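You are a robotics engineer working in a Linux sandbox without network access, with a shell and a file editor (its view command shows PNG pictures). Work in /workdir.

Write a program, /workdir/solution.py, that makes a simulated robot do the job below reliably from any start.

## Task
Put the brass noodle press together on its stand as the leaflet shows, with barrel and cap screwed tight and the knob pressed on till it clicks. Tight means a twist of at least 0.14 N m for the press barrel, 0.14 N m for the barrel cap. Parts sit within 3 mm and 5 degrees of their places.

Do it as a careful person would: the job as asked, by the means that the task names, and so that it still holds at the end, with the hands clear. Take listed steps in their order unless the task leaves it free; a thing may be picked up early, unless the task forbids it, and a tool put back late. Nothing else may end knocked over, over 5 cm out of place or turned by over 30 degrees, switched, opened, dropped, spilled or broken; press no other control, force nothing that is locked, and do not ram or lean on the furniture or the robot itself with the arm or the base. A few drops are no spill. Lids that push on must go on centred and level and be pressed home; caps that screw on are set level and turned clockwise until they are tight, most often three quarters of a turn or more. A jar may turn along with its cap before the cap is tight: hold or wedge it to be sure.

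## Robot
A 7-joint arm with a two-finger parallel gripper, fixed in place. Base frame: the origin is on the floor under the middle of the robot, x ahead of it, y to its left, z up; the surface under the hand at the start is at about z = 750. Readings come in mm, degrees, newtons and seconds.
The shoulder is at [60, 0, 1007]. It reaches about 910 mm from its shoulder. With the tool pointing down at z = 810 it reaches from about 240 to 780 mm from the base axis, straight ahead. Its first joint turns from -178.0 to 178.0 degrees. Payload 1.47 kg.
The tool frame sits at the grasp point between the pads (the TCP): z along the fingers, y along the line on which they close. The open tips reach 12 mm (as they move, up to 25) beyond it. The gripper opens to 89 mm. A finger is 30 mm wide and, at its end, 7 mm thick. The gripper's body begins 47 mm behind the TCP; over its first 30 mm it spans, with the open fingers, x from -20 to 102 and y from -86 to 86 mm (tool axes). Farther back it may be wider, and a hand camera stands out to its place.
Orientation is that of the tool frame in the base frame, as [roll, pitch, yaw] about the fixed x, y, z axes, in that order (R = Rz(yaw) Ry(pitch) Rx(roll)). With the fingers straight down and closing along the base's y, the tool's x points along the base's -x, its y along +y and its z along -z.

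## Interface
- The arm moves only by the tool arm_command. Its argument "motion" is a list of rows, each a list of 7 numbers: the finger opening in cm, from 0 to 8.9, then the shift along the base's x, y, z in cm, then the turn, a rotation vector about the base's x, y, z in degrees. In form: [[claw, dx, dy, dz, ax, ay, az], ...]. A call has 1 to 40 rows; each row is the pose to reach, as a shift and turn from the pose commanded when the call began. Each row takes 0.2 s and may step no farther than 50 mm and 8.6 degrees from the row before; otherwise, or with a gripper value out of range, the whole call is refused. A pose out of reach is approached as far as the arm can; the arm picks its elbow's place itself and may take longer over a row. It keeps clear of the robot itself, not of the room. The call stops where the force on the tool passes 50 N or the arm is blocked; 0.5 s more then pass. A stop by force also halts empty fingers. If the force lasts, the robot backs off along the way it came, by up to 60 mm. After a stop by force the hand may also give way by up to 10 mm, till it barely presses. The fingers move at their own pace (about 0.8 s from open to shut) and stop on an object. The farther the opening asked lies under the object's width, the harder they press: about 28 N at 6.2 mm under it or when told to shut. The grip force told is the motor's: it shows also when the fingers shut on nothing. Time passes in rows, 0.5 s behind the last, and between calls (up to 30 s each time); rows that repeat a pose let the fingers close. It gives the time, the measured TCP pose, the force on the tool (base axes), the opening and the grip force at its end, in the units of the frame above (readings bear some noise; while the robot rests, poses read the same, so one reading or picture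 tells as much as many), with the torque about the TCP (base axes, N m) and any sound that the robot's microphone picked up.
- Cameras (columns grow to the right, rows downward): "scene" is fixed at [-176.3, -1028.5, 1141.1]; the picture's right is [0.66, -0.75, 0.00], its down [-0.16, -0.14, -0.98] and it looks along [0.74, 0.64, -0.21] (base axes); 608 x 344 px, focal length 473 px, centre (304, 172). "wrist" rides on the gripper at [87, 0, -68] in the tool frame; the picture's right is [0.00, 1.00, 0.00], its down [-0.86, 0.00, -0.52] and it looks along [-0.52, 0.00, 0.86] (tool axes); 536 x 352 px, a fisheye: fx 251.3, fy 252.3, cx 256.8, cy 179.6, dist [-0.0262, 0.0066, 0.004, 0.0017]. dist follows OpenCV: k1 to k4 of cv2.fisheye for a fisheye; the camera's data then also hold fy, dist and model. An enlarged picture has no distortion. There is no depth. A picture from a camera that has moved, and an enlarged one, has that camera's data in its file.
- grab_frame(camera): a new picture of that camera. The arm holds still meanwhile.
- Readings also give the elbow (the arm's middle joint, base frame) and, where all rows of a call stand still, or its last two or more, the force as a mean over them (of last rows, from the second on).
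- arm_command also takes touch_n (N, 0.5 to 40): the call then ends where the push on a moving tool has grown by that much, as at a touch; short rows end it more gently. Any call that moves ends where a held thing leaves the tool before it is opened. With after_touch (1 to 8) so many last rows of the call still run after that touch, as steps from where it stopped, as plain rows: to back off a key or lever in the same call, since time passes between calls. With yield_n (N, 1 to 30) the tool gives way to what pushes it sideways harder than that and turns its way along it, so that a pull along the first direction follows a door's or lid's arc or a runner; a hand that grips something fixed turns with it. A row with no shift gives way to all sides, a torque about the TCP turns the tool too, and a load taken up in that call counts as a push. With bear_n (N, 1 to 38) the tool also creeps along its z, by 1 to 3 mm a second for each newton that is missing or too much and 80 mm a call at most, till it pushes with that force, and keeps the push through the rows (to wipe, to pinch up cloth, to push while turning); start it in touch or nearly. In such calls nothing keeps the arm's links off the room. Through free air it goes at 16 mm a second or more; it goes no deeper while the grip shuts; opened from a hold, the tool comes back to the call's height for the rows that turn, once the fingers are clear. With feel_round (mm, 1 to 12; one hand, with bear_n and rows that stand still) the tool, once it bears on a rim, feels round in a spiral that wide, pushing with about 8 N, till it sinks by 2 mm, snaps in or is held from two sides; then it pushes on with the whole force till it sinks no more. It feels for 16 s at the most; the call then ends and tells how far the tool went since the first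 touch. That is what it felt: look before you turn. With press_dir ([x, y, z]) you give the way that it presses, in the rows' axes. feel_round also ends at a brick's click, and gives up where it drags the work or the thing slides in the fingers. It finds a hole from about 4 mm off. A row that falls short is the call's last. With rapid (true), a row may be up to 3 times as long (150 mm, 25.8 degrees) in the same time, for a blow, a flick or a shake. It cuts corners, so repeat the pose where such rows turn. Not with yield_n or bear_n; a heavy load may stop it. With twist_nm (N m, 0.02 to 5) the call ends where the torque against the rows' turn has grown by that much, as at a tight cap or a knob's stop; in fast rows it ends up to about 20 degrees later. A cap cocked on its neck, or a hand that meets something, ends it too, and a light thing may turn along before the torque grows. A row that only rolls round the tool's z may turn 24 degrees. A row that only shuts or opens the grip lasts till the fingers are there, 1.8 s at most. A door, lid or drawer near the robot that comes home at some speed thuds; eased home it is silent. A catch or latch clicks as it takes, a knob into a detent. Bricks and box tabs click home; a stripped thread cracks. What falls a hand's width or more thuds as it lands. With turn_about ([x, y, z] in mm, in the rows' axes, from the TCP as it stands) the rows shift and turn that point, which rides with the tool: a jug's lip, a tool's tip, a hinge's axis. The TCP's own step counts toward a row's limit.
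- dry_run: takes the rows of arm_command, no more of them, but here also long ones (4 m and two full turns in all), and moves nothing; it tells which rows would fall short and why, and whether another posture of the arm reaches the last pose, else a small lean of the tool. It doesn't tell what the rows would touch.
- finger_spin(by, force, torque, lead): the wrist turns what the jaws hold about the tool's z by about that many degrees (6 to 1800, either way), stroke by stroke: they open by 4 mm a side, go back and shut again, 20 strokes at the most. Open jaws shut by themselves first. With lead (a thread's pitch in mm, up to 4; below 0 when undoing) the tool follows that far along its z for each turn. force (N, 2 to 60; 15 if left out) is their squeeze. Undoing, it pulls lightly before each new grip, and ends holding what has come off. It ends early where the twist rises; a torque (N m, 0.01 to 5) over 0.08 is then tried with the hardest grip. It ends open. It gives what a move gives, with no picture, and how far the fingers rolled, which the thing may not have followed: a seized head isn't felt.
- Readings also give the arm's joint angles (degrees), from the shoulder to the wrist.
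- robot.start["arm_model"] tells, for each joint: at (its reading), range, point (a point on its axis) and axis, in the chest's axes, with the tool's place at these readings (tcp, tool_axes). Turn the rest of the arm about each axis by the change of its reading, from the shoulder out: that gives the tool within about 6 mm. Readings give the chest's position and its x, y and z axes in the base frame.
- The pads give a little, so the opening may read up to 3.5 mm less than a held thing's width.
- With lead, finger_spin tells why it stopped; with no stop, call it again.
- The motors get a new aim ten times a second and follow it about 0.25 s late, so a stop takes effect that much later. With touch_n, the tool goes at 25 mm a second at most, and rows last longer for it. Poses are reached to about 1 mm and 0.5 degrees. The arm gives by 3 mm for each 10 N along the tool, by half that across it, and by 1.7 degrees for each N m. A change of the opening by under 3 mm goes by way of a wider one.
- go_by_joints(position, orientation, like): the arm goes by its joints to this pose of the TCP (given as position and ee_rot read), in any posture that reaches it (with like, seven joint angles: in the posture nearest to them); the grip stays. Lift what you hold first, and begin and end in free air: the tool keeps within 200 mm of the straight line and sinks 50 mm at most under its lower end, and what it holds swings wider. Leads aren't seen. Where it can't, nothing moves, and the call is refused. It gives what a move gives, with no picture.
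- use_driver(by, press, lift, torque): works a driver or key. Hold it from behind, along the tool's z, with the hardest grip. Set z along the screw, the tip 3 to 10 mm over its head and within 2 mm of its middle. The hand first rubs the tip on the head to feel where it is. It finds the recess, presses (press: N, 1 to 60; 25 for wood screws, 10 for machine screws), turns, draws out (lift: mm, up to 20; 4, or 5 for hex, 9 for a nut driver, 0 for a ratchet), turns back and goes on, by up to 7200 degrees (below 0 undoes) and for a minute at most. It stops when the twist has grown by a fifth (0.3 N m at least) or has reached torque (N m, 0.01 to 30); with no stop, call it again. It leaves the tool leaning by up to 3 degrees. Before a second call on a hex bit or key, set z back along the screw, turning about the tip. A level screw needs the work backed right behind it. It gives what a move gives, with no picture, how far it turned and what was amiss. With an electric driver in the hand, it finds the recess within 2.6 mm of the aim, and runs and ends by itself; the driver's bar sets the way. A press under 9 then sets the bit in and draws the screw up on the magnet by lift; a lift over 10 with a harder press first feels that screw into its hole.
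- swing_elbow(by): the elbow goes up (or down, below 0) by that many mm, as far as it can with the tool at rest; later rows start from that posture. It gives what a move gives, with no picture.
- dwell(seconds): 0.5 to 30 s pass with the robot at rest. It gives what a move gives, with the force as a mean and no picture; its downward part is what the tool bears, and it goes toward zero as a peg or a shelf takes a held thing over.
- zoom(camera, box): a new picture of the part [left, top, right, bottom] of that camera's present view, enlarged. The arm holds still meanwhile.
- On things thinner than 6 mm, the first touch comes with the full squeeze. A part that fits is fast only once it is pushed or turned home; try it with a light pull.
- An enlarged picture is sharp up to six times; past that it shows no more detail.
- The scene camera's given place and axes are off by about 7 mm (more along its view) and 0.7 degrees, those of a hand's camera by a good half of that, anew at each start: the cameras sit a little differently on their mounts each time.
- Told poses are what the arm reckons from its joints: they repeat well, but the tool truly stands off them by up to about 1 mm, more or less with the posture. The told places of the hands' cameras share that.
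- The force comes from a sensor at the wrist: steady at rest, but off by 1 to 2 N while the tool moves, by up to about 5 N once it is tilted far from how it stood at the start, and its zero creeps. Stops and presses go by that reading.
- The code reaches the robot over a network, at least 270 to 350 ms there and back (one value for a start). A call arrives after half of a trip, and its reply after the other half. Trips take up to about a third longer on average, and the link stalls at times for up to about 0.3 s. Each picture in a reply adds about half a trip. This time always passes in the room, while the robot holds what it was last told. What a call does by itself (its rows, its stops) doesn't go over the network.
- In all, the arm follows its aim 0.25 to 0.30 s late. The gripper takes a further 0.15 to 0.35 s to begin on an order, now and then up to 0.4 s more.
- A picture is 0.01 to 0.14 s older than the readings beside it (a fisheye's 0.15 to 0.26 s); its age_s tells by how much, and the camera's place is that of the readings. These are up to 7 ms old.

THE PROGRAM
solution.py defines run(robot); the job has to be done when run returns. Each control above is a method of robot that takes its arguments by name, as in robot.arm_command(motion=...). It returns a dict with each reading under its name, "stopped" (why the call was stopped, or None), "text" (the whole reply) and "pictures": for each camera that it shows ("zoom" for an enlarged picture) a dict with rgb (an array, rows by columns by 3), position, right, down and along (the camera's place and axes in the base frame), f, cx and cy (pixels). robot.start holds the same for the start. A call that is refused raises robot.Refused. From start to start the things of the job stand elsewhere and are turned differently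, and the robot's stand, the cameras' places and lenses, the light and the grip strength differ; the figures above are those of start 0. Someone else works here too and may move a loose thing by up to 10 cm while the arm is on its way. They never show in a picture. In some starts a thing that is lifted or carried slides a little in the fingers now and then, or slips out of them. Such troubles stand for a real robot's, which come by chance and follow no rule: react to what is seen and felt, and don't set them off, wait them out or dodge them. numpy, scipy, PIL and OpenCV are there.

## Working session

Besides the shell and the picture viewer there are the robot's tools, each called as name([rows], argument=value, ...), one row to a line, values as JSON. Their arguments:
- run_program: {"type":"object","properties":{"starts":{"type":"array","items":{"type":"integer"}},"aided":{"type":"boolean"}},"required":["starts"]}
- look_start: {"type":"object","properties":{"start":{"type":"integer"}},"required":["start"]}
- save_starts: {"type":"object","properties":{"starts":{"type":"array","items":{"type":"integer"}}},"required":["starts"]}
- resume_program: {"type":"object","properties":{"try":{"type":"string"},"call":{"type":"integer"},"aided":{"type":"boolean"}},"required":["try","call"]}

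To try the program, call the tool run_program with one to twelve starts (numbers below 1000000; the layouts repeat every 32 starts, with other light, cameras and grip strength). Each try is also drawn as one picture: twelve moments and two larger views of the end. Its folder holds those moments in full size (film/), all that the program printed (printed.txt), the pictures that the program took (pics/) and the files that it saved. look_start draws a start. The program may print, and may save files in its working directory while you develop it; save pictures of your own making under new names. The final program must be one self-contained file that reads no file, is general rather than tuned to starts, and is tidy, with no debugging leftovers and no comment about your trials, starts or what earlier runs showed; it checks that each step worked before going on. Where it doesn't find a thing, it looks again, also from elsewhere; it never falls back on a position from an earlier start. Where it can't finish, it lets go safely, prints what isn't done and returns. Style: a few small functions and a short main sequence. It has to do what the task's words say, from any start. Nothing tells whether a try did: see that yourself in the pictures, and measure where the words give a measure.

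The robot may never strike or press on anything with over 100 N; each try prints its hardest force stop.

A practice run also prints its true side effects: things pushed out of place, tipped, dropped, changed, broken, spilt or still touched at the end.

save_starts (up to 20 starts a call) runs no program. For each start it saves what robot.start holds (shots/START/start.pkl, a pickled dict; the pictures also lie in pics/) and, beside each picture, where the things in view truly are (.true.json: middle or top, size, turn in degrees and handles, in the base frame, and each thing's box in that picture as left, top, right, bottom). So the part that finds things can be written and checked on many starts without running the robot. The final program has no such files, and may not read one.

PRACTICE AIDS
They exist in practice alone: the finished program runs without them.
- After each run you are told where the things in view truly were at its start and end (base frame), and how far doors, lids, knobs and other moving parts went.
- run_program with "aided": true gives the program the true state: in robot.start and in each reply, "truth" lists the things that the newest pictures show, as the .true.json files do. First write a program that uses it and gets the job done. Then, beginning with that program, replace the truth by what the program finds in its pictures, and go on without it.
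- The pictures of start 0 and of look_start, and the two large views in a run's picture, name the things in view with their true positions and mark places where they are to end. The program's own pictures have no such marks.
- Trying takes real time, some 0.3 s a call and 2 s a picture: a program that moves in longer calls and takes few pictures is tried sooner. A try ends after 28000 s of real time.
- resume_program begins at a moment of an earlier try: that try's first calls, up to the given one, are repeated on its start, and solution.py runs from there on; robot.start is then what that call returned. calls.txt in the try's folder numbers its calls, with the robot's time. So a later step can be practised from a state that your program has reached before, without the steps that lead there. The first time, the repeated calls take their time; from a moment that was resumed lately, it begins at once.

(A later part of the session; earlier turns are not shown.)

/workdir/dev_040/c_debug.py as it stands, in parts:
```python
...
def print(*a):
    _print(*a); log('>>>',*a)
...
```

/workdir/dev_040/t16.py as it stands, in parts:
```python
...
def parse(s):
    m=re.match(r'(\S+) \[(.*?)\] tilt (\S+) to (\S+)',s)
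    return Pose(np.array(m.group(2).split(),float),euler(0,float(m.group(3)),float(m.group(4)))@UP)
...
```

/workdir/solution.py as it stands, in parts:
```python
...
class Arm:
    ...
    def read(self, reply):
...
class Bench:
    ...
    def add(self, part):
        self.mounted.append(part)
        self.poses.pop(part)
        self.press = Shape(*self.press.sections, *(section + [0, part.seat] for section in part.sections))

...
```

```bash
cd /workdir && sed -n 420,860p solution.py
```

```text
    return best(fit(shape, f.pose, views, (4, 3, 2, 1), plane) for f in rough[:3])


def carve(views):
    """For each voxel over the table and each class, the share of the views that agree on it."""
    voxels = np.float32(GRID_ORIGIN + VOXEL * np.indices(GRID_SHAPE).reshape(3, GRID_SHAPE[0], -1).transpose(1, 2, 0))
    votes, count = np.float32(0), np.float32(0)
    for view in views:
        values, free = view.sample(view.classes, voxels)
        votes, count = votes + values * free[..., None], count + free[..., None]
    return np.moveaxis(votes / np.maximum(count, 2.5), -1, 0).reshape(-1, *GRID_SHAPE)


def guesses(part, volume, axes, count):
    """Poses in which the part is filled with its colour and has none of it just beside it."""
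    hull = volume[part.colour].ravel()
    filled = np.flatnonzero(hull > 0.6)
    filled = filled[::1 + len(filled) // 20000]
    places = GRID_ORIGIN + VOXEL * np.column_stack(np.unravel_index(filled, GRID_SHAPE))
    strides = np.array([GRID_SHAPE[1] * GRID_SHAPE[2], GRID_SHAPE[2], 1])
    found = []
    for axis in axes if len(filled) else ():
        points, normals = part.probe @ frame(axis).T
        top = (points - 2 * normals)[points[:, 2].argmax()]
        shells = [np.int32(np.round((points + depth * normals - top) / VOXEL)) @ strides for depth in (-2, 4)]
        inner, outer = (hull.take(filled[:, None] + shell, mode="clip") for shell in shells)
        score = np.average(inner - outer, axis=1, weights=0.25 + np.hypot(*normals.T[:2]))
        score *= places[:, 2] - top[2] + points[:, 2].min() > TABLE - 5
        for _ in range(12):
            i = score.argmax()
            found.append(Fit(score[i], Pose(places[i] - top, axis)))
            score[np.linalg.norm(places - places[i], axis=1) < 25] = -1
    return [f.pose for f in sorted(found, key=lambda f: -f.score)[:count]]


def leaning(tilts, step):
    """Axes with these tilts, all round the vertical."""
    return [euler(0, t, yaw) @ UP for t in tilts for yaw in range(0, 360 if t % 180 else 1, step)]


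def swivel(part, found, views):
    """A thin rod is easily missed: try the part at many small leans, with either end foremost."""
    if part is not PLUNGER or found.pose is None or tilt(found.pose.axis) < 60:
        return found
    axes = [frame(end * found.pose.axis) @ axis for end in (1, -1) for axis in leaning([0, 4, 8], 45)]
    turned = best(fit(part, part.leaned(found.pose, axis), views, (2, 2)) for axis in axes)
    return best([found, fit(part, turned.pose, views, (2, 1.5, 1))])


def search(part, volume, views, effort=1, last_seen=None):
    """The part's likeliest pose anywhere on the table: standing, lying, or as it was last seen."""
    standing = guesses(part, volume, [UP], 5 * effort) + guesses(part, volume, leaning([12, 28], 60), 4 * effort)
    lying = [pose for angle in part.lying
             for pose in guesses(part, volume, leaning([angle], 15), (3 if angle == 180 else 10) * effort)]
    return best(swivel(part, best_fit(part, starts, views), views)
                for starts in (standing, lying, [last_seen] if last_seen else []))


def refine(part, pose, views):
    """The part's exact pose from close views, which are searched anew if it is not much as expected."""
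    axes = [pose.axis, UP] + (leaning(part.lying, 45) if part.height < 2 * part.radius else [])
    pose = best_fit(part, [part.leaned(pose, axis) for axis in axes], views).pose
    leaned = [part.leaned(pose, frame(pose.axis) @ axis) for axis in leaning([0, 9], 60)]
    found = swivel(part, best_fit(part, leaned, views), views)
    anew = found if found.score > CLEAR else search(part, carve(views), views, effort=12)
    return anew if anew.score > CLEAR else found


# ---------------------------------------------------------------- moving

def azimuth(point):
    return bearing(point - SHOULDER)


def distance_out(point):
    return np.linalg.norm((point - SHOULDER)[..., :2], axis=-1)


def relative_yaw(hand):
    """Where the camera stands out: 0 is away from the robot, and the wrist's stop is near 180."""
    return (bearing(hand.turn[:, 1]) + 90 - azimuth(hand.position) + 180) % 360 - 180


def slack(hand):
    """How much farther the arm could stretch."""
    wrist = (hand.position - SHOULDER) @ hand.turn + WRIST
    return 642 - np.hypot(wrist[2], np.hypot(*wrist[:2]) - 76)


def within_reach(hand, farthest=np.inf):
    """The pose, drawn toward the robot as far as is needed."""
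    inward = -2 * unit((hand.position - SHOULDER) * [1, 1, 0])
    while distance_out(hand.position) > (400 if slack(hand) < 0 else farthest):
        hand = shifted(hand, inward)
    return hand


def shifted(hand, shift):
    return Hand(hand.position + shift, hand.turn)


def in_world(hand, pose):
    return Pose(hand.position + hand.turn @ pose.foot, hand.turn @ pose.axis)


def in_hand(hand, pose):
    return Pose((pose.foot - hand.position) @ hand.turn, pose.axis @ hand.turn)


def slant(hold):
    """The tool's pitch when the part that it holds is upright."""
    return np.degrees(np.arctan2(-hold.axis[0], -hold.axis[2]))


def holding_at(hold, foot, yaw, part_tilt=0):
    """The hand's pose that puts the held part's foot at this point, with this tilt."""
    turn = euler(180, slant(hold) - np.sign(slant(hold)) * part_tilt, yaw)
    return Hand(foot - turn @ hold.foot, turn)


def difference(start, end):
    """Shift and rotation vector from one pose of the hand to another."""
    return end.position - start.position, Rotation.from_matrix(end.turn @ start.turn.T).as_rotvec(degrees=True)


def subdivide(waypoints, step):
    """The straight way through the waypoints, in steps short enough for one row each."""
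    path = waypoints[:1]
    for start, end in zip(waypoints, waypoints[1:]):
        shift, turn = difference(start, end)
        count = int(max(np.linalg.norm(shift) / step, np.linalg.norm(turn) / 8) + 0.97)
        path += [Hand(start.position + t * shift, Rotation.from_rotvec(t * turn, True).as_matrix() @ start.turn)
                 for t in np.linspace(0, 1, count + 1)[1:]]
    return path


class Arm:
    """The robot's controls in absolute poses; part is what it holds, and hold that part's pose in the hand."""

    def __init__(self, robot):
        self.robot = robot
        self.lens = Lens(robot.start["pictures"]["wrist"]["rgb"])
        self.claw = OPEN
        self.part = self.hold = None
        self.read(robot.start)

    def read(self, reply):
        self.reply = reply
        self.hand = Hand(np.array(reply["position"]), euler(*reply["ee_rot"]))
        self.opening, self.touched = reply["opening"], bool(reply["stopped"])
        if self.part and (self.opening < self.part.width - 6 or "left the" in (reply["stopped"] or "")):
            name, self.part = self.part.name, None
            raise Setback(f"the {name} slipped out of the fingers")
        return reply

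    def command(self, moves, **options):
        rows = [[self.claw / 10, *map(float, shift / 10), *map(float, turn)] for shift, turn in moves]
        return self.read(self.robot.arm_command(motion=rows, **options))

    def stay(self, rows=2, **options):
        return self.command([np.zeros((2, 3))] * rows, **options)

    def grip(self, opening):
        self.part, self.claw = None, float(min(opening, OPEN))
        self.stay()

    def follow(self, waypoints, step, **options):
        """Go straight through the waypoints as far as the arm can; returns the distance left."""
        path = subdivide([self.hand, *waypoints], step)
        for i in range(0, len(path) - 1, 20):
            stretch = path[i + 1:i + 21]
            reply = self.command([difference(path[i], hand) for hand in stretch], **options)
            if reply["stopped"] or np.linalg.norm(stretch[-1].position - self.hand.position) > 10:
                break
        return np.linalg.norm(waypoints[-1].position - self.hand.position)

    def touch(self, hand, force=4):
        """Go slowly toward a pose until something is touched; returns the distance left."""
        return self.follow([hand], 4, touch_n=force)

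    def move(self, *waypoints, step=30):
        """Go through free air. If the shoulder meets its stop, drawing the hand in frees it."""
        left = self.follow(waypoints, step)
        if left > 10:
            if abs(self.reply["joint angles"][0]) > 170:
                self.touch(within_reach(self.hand, distance_out(self.hand.position) - 60))
            raise Setback("the arm did not get through")

    def picture(self, box, solids):
        zoomed = self.robot.zoom(camera="wrist", box=[int(v) for v in box])["pictures"]["zoom"]
        fingers = self.hand.position + lattice(hand_boxes(self.opening)[:6]) @ self.hand.turn.T
        return View(zoomed, self.lens, fingers, solids)

    def look(self, point, radius, solids=()):
        """An enlarged picture of what lies within the radius of a point."""
        start = self.robot.start
        fisheye = start["pictures"]["wrist"]
        mount = np.array([fisheye[k] for k in ("right", "down", "along")]) @ euler(*start["ee_rot"])
        ray = mount @ ((point - self.hand.position) @ self.hand.turn - CAMERA)
        centre = [fisheye["cx"], fisheye["cy"]] + fisheye["f"] * np.radians(tilt(unit(ray))) * unit(ray[:2])
        half = np.clip(fisheye["f"] * radius / np.linalg.norm(ray), 35, 130)
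        centre = np.clip(centre, half, np.array(fisheye["rgb"].shape[1::-1]) - half)
        return self.picture([*(centre - half), *(centre + half)], solids)


class Bench:
    """What is known of the table: the parts' poses, the press so far, the board and other things."""

    def __init__(self):
        self.poses = {}
        self.mounted = []
        self.press = STAND
        self.board = self.spots = self.clutter = np.zeros((0, 3))
        self.pegs = np.zeros(3)
        self.failed_grips = []
        self.scans = cycle(SCANS)

    def add(self, part):
        self.mounted.append(part)
        self.poses.pop(part)
        self.press = Shape(*self.press.sections, *(section + [0, part.seat] for section in part.sections))

    def place(self, part):
        return Pose(self.poses[STAND].foot + part.seat * UP, UP)

    def on_press(self, part):
        return part in self.poses and np.linalg.norm(self.poses[part].foot - self.place(part).foot) < 15

    def under_stand(self, part):
        return part in self.poses and np.linalg.norm(self.poses[part].foot - self.poses[STAND].foot) < 36

    def on_base(self, part):
        """Whether a loose part lies over the stand's base ring."""
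        if part not in self.poses or self.on_press(part) or self.under_stand(part):
            return False
        offsets = part.points(self.poses[part]) - self.poses[STAND].foot
        return np.hypot(*offsets.T[:2]).min() < STAND.radius - 3

    def solids(self):
        return [(self.press, self.poses[STAND])]

    def bore(self):
        """The hollow of the press, in which no loose part lies but for the die at its very bottom."""
        return [(cylinder(24, min(self.press.height, PLUNGER.mouth) - 5, DIE.height + 4), self.poses[STAND])]

    def obstacles(self, but=None):
        loose = [part.points(pose) for part, pose in self.poses.items() if part is not but]
        return np.vstack([np.zeros((0, 3))] + loose + [part.points(self.place(part)) for part in self.mounted])

    def skyline(self):
        """The height of the tallest thing, wherever it may stand."""
        return self.obstacles()[:, 2].max(initial=BOARD + PLUNGER.height)

    def relief(self, but):
        """A map of how high things stand, each taken 20 mm wider than it is."""
        legs = STAND.points(self.poses[STAND]) * [1, 1, 0] + (TABLE + 47) * UP
        points = np.vstack([self.obstacles(but), self.clutter, legs])
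        heights = np.full(GRID_SHAPE[:2], BOARD + 8)
        np.maximum.at(heights, cells(points), points[:, 2])
        return ndimage.maximum_filter(heights, 11)

    def chart(self, volume):
        """Note the board, spots well inside it and off the die's pegs, and what else stands on the table."""
        if DIE in self.poses and 4 < self.poses[DIE].foot[2] - BOARD < 12:
            self.pegs = self.poses[DIE].foot
        layer = int((BOARD - GRID_ORIGIN[2]) / VOXEL)
        patches, _ = ndimage.label(volume[WOOD, :, :, layer:layer + 1] > 0.7)
        board = patches == 1 + np.bincount(patches.ravel(), minlength=2)[1:].argmax()
        inner = ndimage.distance_transform_edt(board) > 40 / VOXEL
        self.board, spots = (GRID_ORIGIN + VOXEL * (np.argwhere(area) + [0, 0, layer]) for area in (board, inner))
        spots = spots[np.linalg.norm(spots - self.pegs, axis=1) > DIE.radius + BARREL.radius]
        self.spots = spots[::1 + len(spots) // 60]
        patches, _ = ndimage.label(volume[EDGE] > 0.9, np.ones((3, 3, 3)))
        marks = GRID_ORIGIN + VOXEL * np.argwhere((patches > 0) & (np.bincount(patches.ravel()) > 5)[patches])
        marks = marks[(marks[:, 2] > BOARD + 8) & (distance_out(marks) > distance_out(self.board).min(initial=450))]
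        self.clutter = marks[cKDTree(self.obstacles()).query(marks)[0] > 20]


def way(arm, via, goal):
    """Poses from here past a point to the goal: the tool points down between, and the wrist avoids its stop."""
    first, last = relative_yaw(arm.hand), relative_yaw(goal)
    if abs(first) > 120 and first * arm.reply["joint angles"][6] > 0:
        first -= 360 * np.sign(first)
    stops = [*np.linspace(arm.hand.position, via, 3), *np.linspace(via, goal.position, 3)[1:]]
    between = [Hand(p, euler(180, 0, azimuth(p) + yaw)) for p, yaw in zip(stops, np.linspace(first, last, 5))]
    height = min(arm.hand.position[2], goal.position[2])
    return subdivide([within_reach(Hand(np.r_[p[:2], height], turn)) for p, turn in (arm.hand, *between, goal)], 28)


def travel(arm, bench, goal, hover=False):
    """Go to a pose, or hover over it. The empty hand keeps high; a part is carried low, round or over things."""
    body = np.vstack(lattice(hand_boxes(arm.part.width if arm.part else 30), (3, 3, 5)))
    relief, vias = np.full(GRID_SHAPE[:2], bench.skyline()), [(arm.hand.position + goal.position) / 2]
    if arm.part:
        body, relief = np.vstack([body, arm.part.points(arm.hold)]), bench.relief(arm.part)
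        vias += list(bench.spots[::3])

    def rises(path):
        swept = (position + body @ turn.T for position, turn in path)
        needed = [(relief[cells(points)] - points[:, 2]).max() for points in swept]
        return np.maximum(ndimage.maximum_filter1d(needed, 3) + CLEARANCE, 0)

    path = min((way(arm, via, goal) for via in vias), key=lambda path: (rises(path) + 10).sum())
    path = [shifted(hand, rise * UP) for hand, rise in zip(path, rises(path))]
    descent = rises([goal])[0]
    arm.move(*map(within_reach, [*path, shifted(goal, descent * UP)]))
    if descent > 2 and not hover and arm.follow([within_reach(goal)], 10, touch_n=8) > 10:
        raise Setback("the hand met something on its way down")


def overhead(radius, angle, side, pitch=0):
    """A pose high over the table, at this distance and bearing from the shoulder."""
    position = SHOULDER * [1, 1, 0] + revolve(np.array([radius, TABLE + 350]), np.radians(angle))
    return Hand(position, euler(180, pitch, angle + side))


def square_up(arm, bench, toward):
    """Set the elbow upright on the way to a pose, so that the shoulder keeps away from its stop."""
    angle, side = float(azimuth(toward.position)), float(np.clip(relative_yaw(toward), -150, 150))
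    travel(arm, bench, overhead(475, angle, side))
    with suppress(arm.robot.Refused):
        arm.read(arm.robot.go_by_joints(position=overhead(550, angle, side).position.tolist(),
                                        orientation=[180, 0, (angle + side + 180) % 360 - 180],
                                        like=[angle, 16, 0, 75, 0, 89, -side]))


# ---------------------------------------------------------------- finding things

def look_around(arm, bench, point, radius, solids, offsets, sides=(-120, 0, 120)):
    """Pictures of a point from several sides, the hand standing back from it by the offsets in turn."""
    views = []
    for side, offset in zip(sides[::-1] if relative_yaw(arm.hand) > 0 else sides, cycle(offsets)):
        turn = euler(180, 0, azimuth(point) + side)
        position = np.r_[point[:2], max(TABLE + 215, point[2] + 110)] + offset * turn[:, 0]
        travel(arm, bench, within_reach(Hand(position, turn), 620), hover=True)
        views.append(arm.look(point, radius, solids))
    return views


def scan(arm, bench, radius, angles):
    """Wide pictures of the whole work area."""
    views = []
    arm.claw = OPEN
    for angle in angles:
        side = 125 if relative_yaw(arm.hand) > 0 else -125
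        hands = overhead(radius, angle, side), overhead(radius + 70, angle, 0, -12), overhead(radius, angle, -side)
        square_up(arm, bench, hands[0])
        for hand in hands:
            travel(arm, bench, hand)
            views.append(arm.picture([127, 0, 387, 260], ()))
    square_up(arm, bench, arm.hand)
    return views


def find_stand(arm, bench, views):
    """Find the stand in wide views, then look closely and calibrate the camera on it."""
    starts = [Pose(np.r_[pose.foot[:2], TABLE], UP) for pose in guesses(STAND, carve(views), [UP], 3)]
    for pose in starts:
        close = look_around(arm, bench, pose.foot + 30 * UP, 90, (), (-5, 70), (-140, -70, 0, 70, 140))
        lens = arm.lens
        before = lens.shift, lens.turn
        found = fit(bench.press, pose, views + close, (16, 12, 8, 5, 3, 2, 1, 1), UP, lens)
        if found.score > SURE:
            bench.poses[STAND] = found.pose
            return close
        lens.shift, lens.turn = before
    raise Setback("the stand was not found")


def find_parts(bench, volume, views):
    """Find the loose parts, the clearest first and no two in one place. For the next part, any hint is kept."""
    loose = PARTS[len(bench.mounted):]
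    placed = fit_on_press(bench, loose[0], views)
    fits = {part: search(part, volume, views, last_seen=bench.poses.pop(part, None)) for part in loose}
    for part, found in sorted(fits.items(), key=lambda item: -item[1].score):
        if found.score and not plausibility(part, found.pose, views):
            found = search(part, volume, views, effort=3)
        if part is loose[0] and placed.score > SURE:
            found = best([found, placed])
        if part is loose[0] and found.score < CLEAR:
            found = best([found, search(part, volume, views, effort=12)])
        if found.score > (0 if part is loose[0] else FAINT):
            bench.poses[part] = found.pose
        if found.score > SURE:
            views = [view.behind(view.solids + [(part.core, found.pose)]) for view in views]


def survey(arm, bench):
    """Look over the table, each time from other places."""
    views = scan(arm, bench, *next(bench.scans))
    views += find_stand(arm, bench, views)
    volume = carve(views)
    find_parts(bench, volume, [view.behind(bench.solids() + bench.bore()) for view in views])
    bench.chart(volume)


def fit_on_press(bench, part, views):
    """The part's fit near its place, level or cocked. Only its rod tells the plunger from the empty bore."""
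    foot, views = bench.place(part).foot, [view.behind(bench.solids()) for view in views]
    level = best(fit(part, Pose(foot + rise * UP, UP), views, (3, 2, 1)) for rise in (0, part.proud))
    cocked = best(fit(part, Pose(foot + (part.proud + 2) * UP, axis), views, (6, 4, 3, 2, 1))
                  for axis in leaning([6], 60))
    score, pose = cocked if cocked.score > level.score + 0.05 else level
    empty = part is PLUNGER and colour_share(BRASS, pose.foot + np.outer(STEEL_ROD, pose.axis), views) > 0.35
    return Fit(0.0 if empty else score, pose)


def follow_stand(bench, views):
    """Measure the stand's position anew."""
    found = best(fit(bench.press, bench.poses[STAND], views, spans, UP) for spans in ((3, 2, 1), (12, 8, 5, 3, 2, 1)))
    if found.score < SURE:
        raise Setback("the stand is not where it was")
    bench.poses[STAND] = found.pose


def locate(arm, bench, part):
    """Measure a part's pose from close by, where it is thought to be."""
    if part not in bench.poses:
        raise Setback(f"the {part.name} was not found")
    pose = bench.poses[part]
    middle = pose.foot + part.height / 2 * pose.axis
    offsets = [70 - 0.5 * (middle[2] - TABLE)]
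    arm.claw = OPEN
    if bench.on_press(part):
        views = look_around(arm, bench, middle, 75, [(part, pose)], offsets)
        follow_stand(bench, views)
        found = fit_on_press(bench, part, views)
    else:
        radius = np.hypot(part.radius, part.height / 2) + 20
        views = look_around(arm, bench, middle, radius, bench.solids() + bench.bore(), offsets)
        found = refine(part, pose, views)
    if found.score < SURE:
        raise Setback(f"the {part.name} is not where it was")
    pose = fit_holes(found.pose, views) if part is DIE else found.pose
    bench.poses[part] = part.leaned(pose, UP) if tilt(pose.axis) < 2.5 else pose
    return pose


def reconcile(part, seen, expected):
    """One picture tells distance and lean only roughly; within its error, keep to the hold expected."""
    if np.linalg.norm(seen.axis - expected.axis) < np.radians(2.5):
```

```bash
cd /workdir && sed -n 860,1291p solution.py
```

```text
    if np.linalg.norm(seen.axis - expected.axis) < np.radians(2.5):
        seen = part.leaned(seen, expected.axis)
    ray = unit(seen.foot - CAMERA)
    across, along = (expected.foot - seen.foot)[::2] / ray[::2]
    return Pose(seen.foot + np.clip(np.median([0, across, along]), -3, 3) * ray, seen.axis)


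def measure_hold(arm):
    """See how the part really sits between the pads; it may have slid or swung there."""
    part, hand = arm.part, arm.hand
    pose = in_world(hand, arm.hold)
    view = arm.look(pose.foot + part.height / 2 * pose.axis, np.hypot(part.radius, part.height / 3) + 12)
    pad = np.array([0, 0, fingertip(arm.opening) - 8])
    swung = [Pose(pad + turn @ (arm.hold.foot - pad) + drop * UP, turn @ arm.hold.axis)
             for turn in (euler(0, angle, 0) for angle in (-10, 0, 10)) for drop in (0, 6, 12)]
    near = fit(part, pose, [view], plane=hand.turn[:, 1])
    far = best_fit(part, [in_world(hand, hold) for hold in swung], [view], hand.turn[:, 1])
    found = far if far.score > near.score + 0.03 + np.linalg.norm(far.pose.axis - pose.axis) / 2 else near
    if found.score < FAINT:
        raise Setback(f"the {part.name} is not clearly seen in the hand")
    arm.hold = reconcile(part, in_hand(hand, found.pose), arm.hold)


# ---------------------------------------------------------------- choosing grips and places

def gaps(hand, boxes, points):
    """The distance from each point to the nearest of the hand's boxes."""
    local = ((points - hand.position) @ hand.turn)[:, None]
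    return np.linalg.norm(np.maximum(np.maximum(boxes[:, 0] - local, local - boxes[:, 1]), 0), axis=2).min(1)


def forearm_gaps(hand, points):
    """The distance from each point to where the forearm may be; the elbow swings out behind a leaning hand."""
    line = np.linspace(hand.position + hand.turn @ WRIST, SHOULDER + 150 * UP, 20)
    swung = line - np.outer(np.linspace(40, 250, 20), hand.turn[:, 2])
    return cKDTree(np.vstack([line, swung])).query(points)[0] - 70


def crowding(hand, boxes, obstacles, clutter, room):
    """A cost for coming within this room of parts, or near other things, which may be taller than they look."""
    gap = np.minimum(gaps(hand, boxes, obstacles), forearm_gaps(hand, obstacles)).min(initial=room)
    near = clutter[np.linalg.norm(clutter - hand.position, axis=1) < 250]
    brushed = [(gaps(hand, boxes, near + rise * UP) < 10).sum() for rise in (0, 80)]
    return 400 * (gap < 3) + 60 * max(1 - gap / room, 0) ** 2 + np.sqrt(brushed) @ [3, 1]


def lowest(hand, boxes):
    return hand.position[2] + (lattice(boxes) @ hand.turn[2]).min()


def resting_hand(part, hold, spot, yaw, part_tilt):
    """The hand's pose that rests the held part on a spot."""
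    hand = holding_at(hold, spot, yaw, part_tilt)
    points = part.points(in_world(hand, hold))
    return shifted(hand, spot - np.r_[points[:, :2].mean(0), points[:, 2].min()])


def best_rest(part, hold):
    """The most upright way to set the part down from this hold with the hand clear of the board."""
    boxes = hand_boxes(part.width)

    def shortfall(angle):
        hand = resting_hand(part, hold, np.zeros(3), 0, angle)
        return max(0.5 - lowest(hand, boxes[:6]), 8 - lowest(hand, boxes[6:]), 8 + 100 * hand.turn[2, 2], 0)

    return min((0, *part.lying), key=shortfall)


def grip_at(part, point, turn, pitch, room, most=20):
    """The hand's pose that closes on a point, and its bite: how far the fingertips reach past that point."""
    bite = min((room - 15 * abs(np.sin(np.radians(pitch)))) / np.cos(np.radians(pitch)), most)
    return Hand(point - (fingertip(part.width) - bite) * turn[:, 2], turn), bite


def grips_along(part, pose):
    """Grips along the axis of a part that stands."""
    point = pose.foot + np.mean(part.band) * pose.axis
    for yaw, pitch in product(range(0, 360, 15), (0, -15, -30)):
        yield grip_at(part, point, frame(pose.axis) @ euler(180, pitch, yaw), pitch, np.ptp(part.band) / 2)


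def grips_across(part, pose):
    """Grips from above on a part that leans or lies; the thin die may be taken off the pads' middle."""
    flipped, bottom = tilt(pose.axis) > 160, part.points(pose)[:, 2].min()
    base = frame(-pose.axis) if flipped else np.eye(3)
    yaws = range(0, 360, 20) if flipped else bearing(pose.axis) + np.array([0, 180])
    for yaw, pitch, waist, aside in product(yaws, range(-10, 36, 5), part.waists, (0, -8, 8) if part is DIE else [0]):
        turn = base @ euler(180, pitch, yaw)
        point = pose.foot + waist * pose.axis + aside * turn[:, 0]
        for floor, most in {(bottom, 20), (bottom, 10), (max(bottom, BOARD), 10)}:
            yield grip_at(part, point, turn, pitch, point[2] - floor - 2, most)


def likeness(hand, other):
    """1 for the same grip, falling toward 0 as the two differ."""
    _, closing, pointing = abs(np.diag(hand.turn.T @ other.turn))
    return (closing * pointing ** 3) ** 4 * np.exp(-(np.linalg.norm(hand.position - other.position) / 25) ** 2)


def plan_grip(bench, part, pose):
    """The grip that has room and is most use: best along the axis, else one to stand the part up with."""
    boxes, obstacles = hand_boxes(part.width + PLAY), bench.obstacles(part)

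    def cost(option):
        hand, bite = option
        if bite < 1:
            return np.inf
        hold = in_hand(hand, pose)
        back = shifted(hand, -standoff(part, hand, pose) * hand.turn[:, 2])
        tips, to_board = lowest(hand, boxes), gaps(hand, boxes[:6], bench.board).min(initial=12)
        return (crowding(hand, boxes, obstacles, bench.clutter, 25)
                + 500 * (min(slack(hand), slack(back)) < 0)
                + 500 * (lowest(hand, boxes[6:]) < BOARD + 6)
                + 300 * (min(to_board, tips - TABLE) < 0.5) + 3 * (12 - to_board) * (tips < BOARD)
                + 150 * sum(likeness(hand, failed) for failed in bench.failed_grips)
                + 100 * (abs(slant(hold)) > 5) + 0.5 * abs(slant(hold)) + 1.5 * best_rest(part, hold)
                + 6 * max(8 - bite, 0) + max(abs(relative_yaw(hand)) - 140, 0) + abs(relative_yaw(hand) + 60) / 50)

    options = list(grips_along(part, pose)) if tilt(pose.axis) < 35 else []
    if tilt(pose.axis) >= (12 if part is DIE else 35):
        options += grips_across(part, pose)
    hand, bite = min(options, key=cost)
    return hand, bite


def standoff(part, hand, pose):
    """How far back along the tool the fingertips are clear of the part."""
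    local = part.points(in_hand(hand, pose))
    return fingertip(part.width) - local[abs(local[:, 0]) < 20, 2].min() + 8


def plan_rest(arm, bench):
    """Where on the board to set the held part down, the hand coming from the side if it must lean."""
    part, obstacles = arm.part, bench.obstacles(arm.part)[::3]
    held = part.points(arm.hold)
    boxes = np.concatenate([hand_boxes(part.width + PLAY), [[held.min(0) - 25, held.max(0) + 25]]])
    if not len(bench.spots):
        raise Setback("no free place was found on the board")
    angle = best_rest(part, arm.hold)
    options = [resting_hand(part, arm.hold, spot, azimuth(spot) + side, angle)
               for spot in bench.spots for side in (-115, -90, 90, 115)]
    return min(options, key=lambda hand: crowding(hand, boxes, obstacles, bench.clutter, 70)
               + 0.1 * np.hypot(*(hand.position - bench.board.mean(0))[:2]) + 5 * max(20 - slack(hand), 0))


def plan_drag(bench, part):
    """The shut hand's pose on top of a part, and the shift that takes the part into reach and to the most room."""
    points, obstacles = part.points(bench.poses[part]), bench.obstacles(part)
    things = np.vstack([obstacles, bench.clutter, bench.board])
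    things = cKDTree(things[things[:, 2] > points[:, 2].min() + 4])
    top = np.r_[points[:, :2].mean(0), points[:, 2].max()]

    def hand_cost(hand):
        return (crowding(hand, hand_boxes(0), obstacles, bench.clutter, 50)
                + tilt(-hand.turn[:, 2]) + 20 * max(5 - slack(hand), 0))

    def shift_cost(shift):
        distances = np.array([things.query(points + share * shift)[0] for share in (0.25, 0.5, 1)])
        return (np.exp(-distances / 8).sum() + 0.02 * np.linalg.norm(top + shift - bench.board.mean(0))
                + 5 * max(distance_out(top + shift) - PRESS_REACH, 0))

    turns = [euler(0, -lean, azimuth(top)) @ euler(180, 0, side)
             for lean, side in product(range(0, 41, 10), range(-120, 121, 30))]
    return (min((Hand(top - fingertip(0) * turn[:, 2], turn) for turn in turns), key=hand_cost),
            min(50 * np.array(leaning([90], 10)), key=shift_cost))


def plan_stand_place(bench):
    """The nearest clear place, back from the table's front edge, from which the whole press is in reach."""
    foot = bench.poses[STAND].foot
    spots = foot + np.array(list(product(range(-120, 121, 5), range(-120, 121, 5), [0])))
    things = np.vstack([bench.board, bench.obstacles(STAND)])
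    front = bench.board[:, 0].min(initial=foot[0] - STAND.radius)
    gap = cKDTree(things[:, :2]).query(spots[:, :2])[0] - STAND.radius
    covered = cKDTree(bench.clutter[:, :2]).query_ball_point(spots[:, :2], STAND.radius + 10, return_length=True)
    cost = (np.linalg.norm(spots - foot, axis=1) + 8 * np.maximum(distance_out(spots) - PRESS_REACH + 5, 0) + covered
            + 50 * np.maximum(front + 60 - spots[:, 0], 0) + 50 * np.maximum(6 - gap, 0) + np.maximum(30 - gap, 0))
    return spots[cost.argmin()]


def working_yaw(bench, part):
    """The tool's yaw at the press: the camera to one side, where it has most room."""
    foot = bench.place(part).foot
    position = foot + (part.band[0] + fingertip(part.width)) * UP
    boxes = hand_boxes(part.width + PLAY)
    others = bench.obstacles(part)
    others = others[np.linalg.norm((others - foot)[:, :2], axis=1) > 40]
    return max((azimuth(foot) + side for side in (-60, -90, 60, 90, -130, 130)),
               key=lambda yaw: min(gaps(Hand(position, euler(180, 0, yaw)), boxes, others).min(), 20))


# ---------------------------------------------------------------- handling

def check_unmoved(arm, bench, part):
    """Take a last look that the part is still there."""
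    pose = bench.poses[part]
    middle = pose.foot + part.height / 2 * pose.axis
    view = arm.look(middle, np.hypot(part.radius, part.height / 2) + 10, bench.solids())
    seen = fit(part, pose, [view], (3, 2, 1), plane=view.axes[2] if tilt(pose.axis) > 35 else pose.axis)
    if seen.score < (SURE + FAINT) / 2 or np.linalg.norm(seen.pose.foot - pose.foot) > 4:
        raise Setback(f"the {part.name} is not where it was")


def close_on(arm, part):
    arm.grip(0)
    if abs(arm.opening - part.width) > 4:
        raise Setback(f"the fingers did not close on the {part.name}")


def drag_clear(arm, bench, part):
    """Bear on a part that the fingers cannot get round, and slide it into the open."""
    hand, shift = plan_drag(bench, part)
    bench.failed_grips.clear()
    arm.claw = 0
    square_up(arm, bench, hand)
    travel(arm, bench, shifted(hand, 20 * UP))
    arm.touch(shifted(hand, -20 * UP))
    if arm.touched:
        arm.follow([shifted(arm.hand, shift)], 2.5, bear_n=14, press_dir=[0, 0, -1])
    arm.follow([shifted(arm.hand, 40 * UP)], 15)


def pick(arm, bench, part):
    """Close on a part; a grip counts as failed until it has worked."""
    pose = bench.poses[part]
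    hand, bite = plan_grip(bench, part, pose)
    tried = sum(np.linalg.norm(failed.position - hand.position) < 50 for failed in bench.failed_grips)
    if (tried > 1 or slack(hand) < 0) and part is not STAND and part.points(pose)[:, 2].min() < BOARD + 5:
        drag_clear(arm, bench, part)
        raise Setback(f"the {part.name} lay where it could not be gripped")
    back = -hand.turn[:, 2]
    clear = shifted(hand, standoff(part, hand, pose) * back)
    bench.failed_grips.append(hand)
    arm.claw = part.width + PLAY
    square_up(arm, bench, hand)
    travel(arm, bench, shifted(clear, 12 * back))
    check_unmoved(arm, bench, part)
    if arm.touch(hand) > max(bite - 4, 2.5):
        arm.move(clear, step=10)
        raise Setback(f"the fingers met something on their way to the {part.name}")
    close_on(arm, part)
    bench.failed_grips.pop()
    hold = in_hand(arm.hand, pose)
    arm.part, arm.hold = part, Pose(hold.foot * [1, 0, 1], unit(hold.axis * [1, 0, 1]))


def release(arm, bench):
    """Let go of the held part and draw the fingers back from it."""
    part, pose = arm.part, in_world(arm.hand, arm.hold)
    bench.poses[part] = pose
    arm.grip(part.width + PLAY)
    arm.move(within_reach(shifted(arm.hand, -standoff(part, arm.hand, pose) * arm.hand.turn[:, 2])), step=10)


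def set_down(arm, bench):
    """Rest the held part on the board, as upright as the grip allows."""
    hand = plan_rest(arm, bench)
    travel(arm, bench, shifted(hand, 20 * UP))
    arm.touch(shifted(hand, -12 * UP))
    release(arm, bench)


def place_stand(arm, bench):
    """If the top of the press would be out of reach, or the die lies under it, lift the stand to a better place."""
    foot = bench.poses[STAND].foot
    if BARREL in bench.mounted or bench.on_press(BARREL):
        return
    if distance_out(foot) <= PRESS_REACH and not bench.under_stand(DIE):
        return
    for part in filter(bench.on_base, PARTS):
        locate(arm, bench, part)
        pick(arm, bench, part)
        set_down(arm, bench)
    shift = plan_stand_place(bench) - foot
    pick(arm, bench, STAND)
    start = arm.hand
    arm.move(shifted(start, 8 * UP), shifted(start, shift + 8 * UP), step=8)
    arm.touch(shifted(start, shift - 4 * UP), force=12)
    release(arm, bench)
    survey(arm, bench)


def aim_at_press(arm, bench, yaw):
    """With the part in hand, measure once more where the press stands; returns the point to aim at."""
    part, stand = arm.part, bench.poses[STAND]
    hand = holding_at(arm.hold, stand.foot + (part.mouth + CLEARANCE) * UP, yaw)
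    travel(arm, bench, shifted(hand, -45 * hand.turn[:, 0]), hover=True)
    view = arm.look(stand.foot + bench.press.height / 3 * UP, 90, [(part, in_world(arm.hand, arm.hold))])
    follow_stand(bench, [view])
    return bench.poses[STAND].foot


def lower_in(arm, goal):
    """Lower the held part toward the goal, feeling round where it catches; returns whether it came to rest there."""
    caught = np.inf
    while True:
        proud = arm.touch(shifted(goal, -12 * UP)) - 12
        if arm.touched and proud < arm.part.proud + 5:
            return True
        if not arm.touched or proud > caught - 1.5:
            return False
        arm.stay(5, bear_n=4, feel_round=3, press_dir=[0, 0, -1])
        caught, goal = proud, Hand(np.r_[arm.hand.position[:2], goal.position[2]], goal.turn)


def insert(arm, bench):
    """Put the held part into its place and let go; one that resists being drawn back has caught on."""
    part = arm.part
    yaw = working_yaw(bench, part)
    for _ in range(3):
        foot = aim_at_press(arm, bench, yaw)
        measure_hold(arm)
        if abs(slant(arm.hold)) > 10:
            return set_down(arm, bench)
        bench.poses[part] = bench.place(part)
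        above = holding_at(arm.hold, foot + (part.mouth + 7) * UP, yaw)
        rise = (above.position - arm.hand.position) * UP
        arm.move(shifted(arm.hand, rise) if rise[2] > 0 else within_reach(shifted(above, -rise)), above, step=15)
        if lower_in(arm, holding_at(arm.hold, foot + part.seat * UP, yaw)):
            return release(arm, bench)
        if arm.touch(above, force=7) > 4 and arm.touched:
            return release(arm, bench)
    raise Setback(f"the {part.name} would not go in")


def straddle(arm, bench, part, opening, height):
    """Bring the tool down the press's axis until the fingertips are at this height on the part."""
    foot = np.r_[bench.poses[STAND].foot[:2], bench.poses[part].foot[2]]
    hand = Hand(foot + (height + fingertip(min(opening, part.width))) * UP, euler(180, 0, working_yaw(bench, part)))
    arm.claw = opening
    travel(arm, bench, shifted(hand, (part.height - height + 10) * UP))
    if arm.touch(hand) > 3:
        raise Setback(f"the fingers met something above the {part.name}")


def screw(arm, bench, part):
    """Turn the part clockwise until the wrist feels it tight."""
    straddle(arm, bench, part, part.width + 2 * PLAY, part.band[0])
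    for _ in range(3):
        close_on(arm, part)
        reply = arm.read(arm.robot.finger_spin(by=540, lead=THREAD_PITCH, torque=TWIST, force=25))
        arm.claw = arm.opening
        if "torque asked for" in reply["text"]:
            return
    raise Setback(f"the {part.name} did not get tight")


def click(arm, bench, part):
    """Press the knob home, then lift it a little: the plunger's weight must hang on it."""
    straddle(arm, bench, part, 0, part.height + 3)
    arm.stay(15, bear_n=20)
    arm.follow([shifted(arm.hand, 30 * UP)], step=15)
    straddle(arm, bench, part, part.width + PLAY, part.band[0])
    unloaded = arm.stay(5)["mean force"][2]
    close_on(arm, part)
    start = arm.hand
    arm.move(shifted(start, 5 * UP), step=2)
    weight = unloaded - arm.stay(5)["mean force"][2]
    arm.touch(shifted(start, -2 * UP), force=5)
    arm.grip(part.width + PLAY)
    if weight < 1.8:
        raise Setback("the knob did not click on")


FASTENING = {BARREL: screw, CAP: screw, KNOB: click}


def has_entered(bench, part, pose):
    """Whether the part sits in its place, if only loosely or cocked."""
    offset = part.leaned(pose, UP).foot - bench.place(part).foot
    return tilt(pose.axis) < 20 and np.hypot(*offset[:2]) < 10 and offset[2] < part.proud + 8


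def is_home(bench, part, pose):
    """Whether the part is level, on the press's axis and down on its seat."""
    offset = pose.foot + part.band[1] * (pose.axis - UP) - bench.place(part).foot
    return tilt(pose.axis) < (2.8 if part is DIE else 5) and np.hypot(*offset[:2]) < 2.8 and offset[2] < 2.3


def install(arm, bench, part):
    """Look at the part and do whatever it needs next, until it is seen home and fast."""
    for _ in range(8):
        pose = locate(arm, bench, part)
        if part in FASTENING and has_entered(bench, part, pose):
            FASTENING[part](arm, bench, part)
            bench.poses[part] = bench.place(part)
            if not is_home(bench, part, locate(arm, bench, part)):
                raise Setback(f"the {part.name} is fast but not seen home")
            return bench.add(part)
        if part not in FASTENING and is_home(bench, part, pose):
            return bench.add(part)
        if part is DIE and bench.on_press(part):        # it is caught on the rim, which the fingers must clear
            bench.poses[part] = Pose(np.r_[pose.foot[:2], TABLE + STAND.height], UP)
        pick(arm, bench, part)
        if abs(slant(arm.hold)) < 8:
            insert(arm, bench)
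        else:
            set_down(arm, bench)
    raise Setback(f"the {part.name} does not come to sit in its place")


def let_go(arm, bench):
    """Put down whatever is held and raise the open hand."""
    if arm.part:
        set_down(arm, bench)
    arm.grip(arm.opening + PLAY)
    travel(arm, bench, shifted(arm.hand, 10 * UP), hover=True)


def persist(arm, bench, part):
    """Install a part, beginning anew with an empty hand and a survey after each setback."""
    for attempt in range(TRIES):
        try:
            if attempt or not bench.poses:
                let_go(arm, bench)
                survey(arm, bench)
            place_stand(arm, bench)
            install(arm, bench, part)
            return True
        except (Setback, arm.robot.Refused) as setback:
            print(f"Setback: {setback}.")
    return False


def run(robot):
    arm, bench = Arm(robot), Bench()
    if all(persist(arm, bench, part) for part in PARTS):
        print("The press is put together.")
    else:
        print(f"Not done: fitting the {', '.join(part.name for part in PARTS[len(bench.mounted):])}.")
    with suppress(Setback, robot.Refused):
        let_go(arm, bench)
```

```bash
cd /workdir && python3 - <<'E'
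import ast,re,collections
src=open('solution.py').read()
t=ast.parse(src)
names=collections.Counter(re.findall(r'[A-Za-z_]\w*',src))
defs=set()
for n in ast.walk(t):
    if isinstance(n,(ast.FunctionDef,ast.ClassDef)): defs.add(n.name)
    if isinstance(n,ast.Name) and isinstance(n.ctx,ast.Store): defs.add(n.id)
    if isinstance(n,ast.Attribute) and isinstance(n.ctx,ast.Store): defs.add(n.attr)
    if isinstance(n,ast.alias): defs.add(n.asname or n.name)
    if isinstance(n,ast.arg): defs.add(n.arg)
print([d for d in defs if names[d]<2])
# unused locals
for f in ast.walk(t):
    if isinstance(f,ast.FunctionDef):
        st={n.id for n in ast.walk(f) if isinstance(n,ast.Name) and isinstance(n.ctx,ast.Store)}|{a.arg for a in f.args.args}
        ld={n.id for n in ast.walk(f) if isinstance(n,ast.Name) and isinstance(n.ctx,ast.Load)}
        u=st-ld-{'_','self'}
        if u: print(f.name,u)
E
```

```text
['run']
```

```bash
cd /workdir && cp solution.py solution_final_041.py && md5sum solution.py
```

```text
354b6308dc353d0545a0731df2ba19cb  solution.py
```

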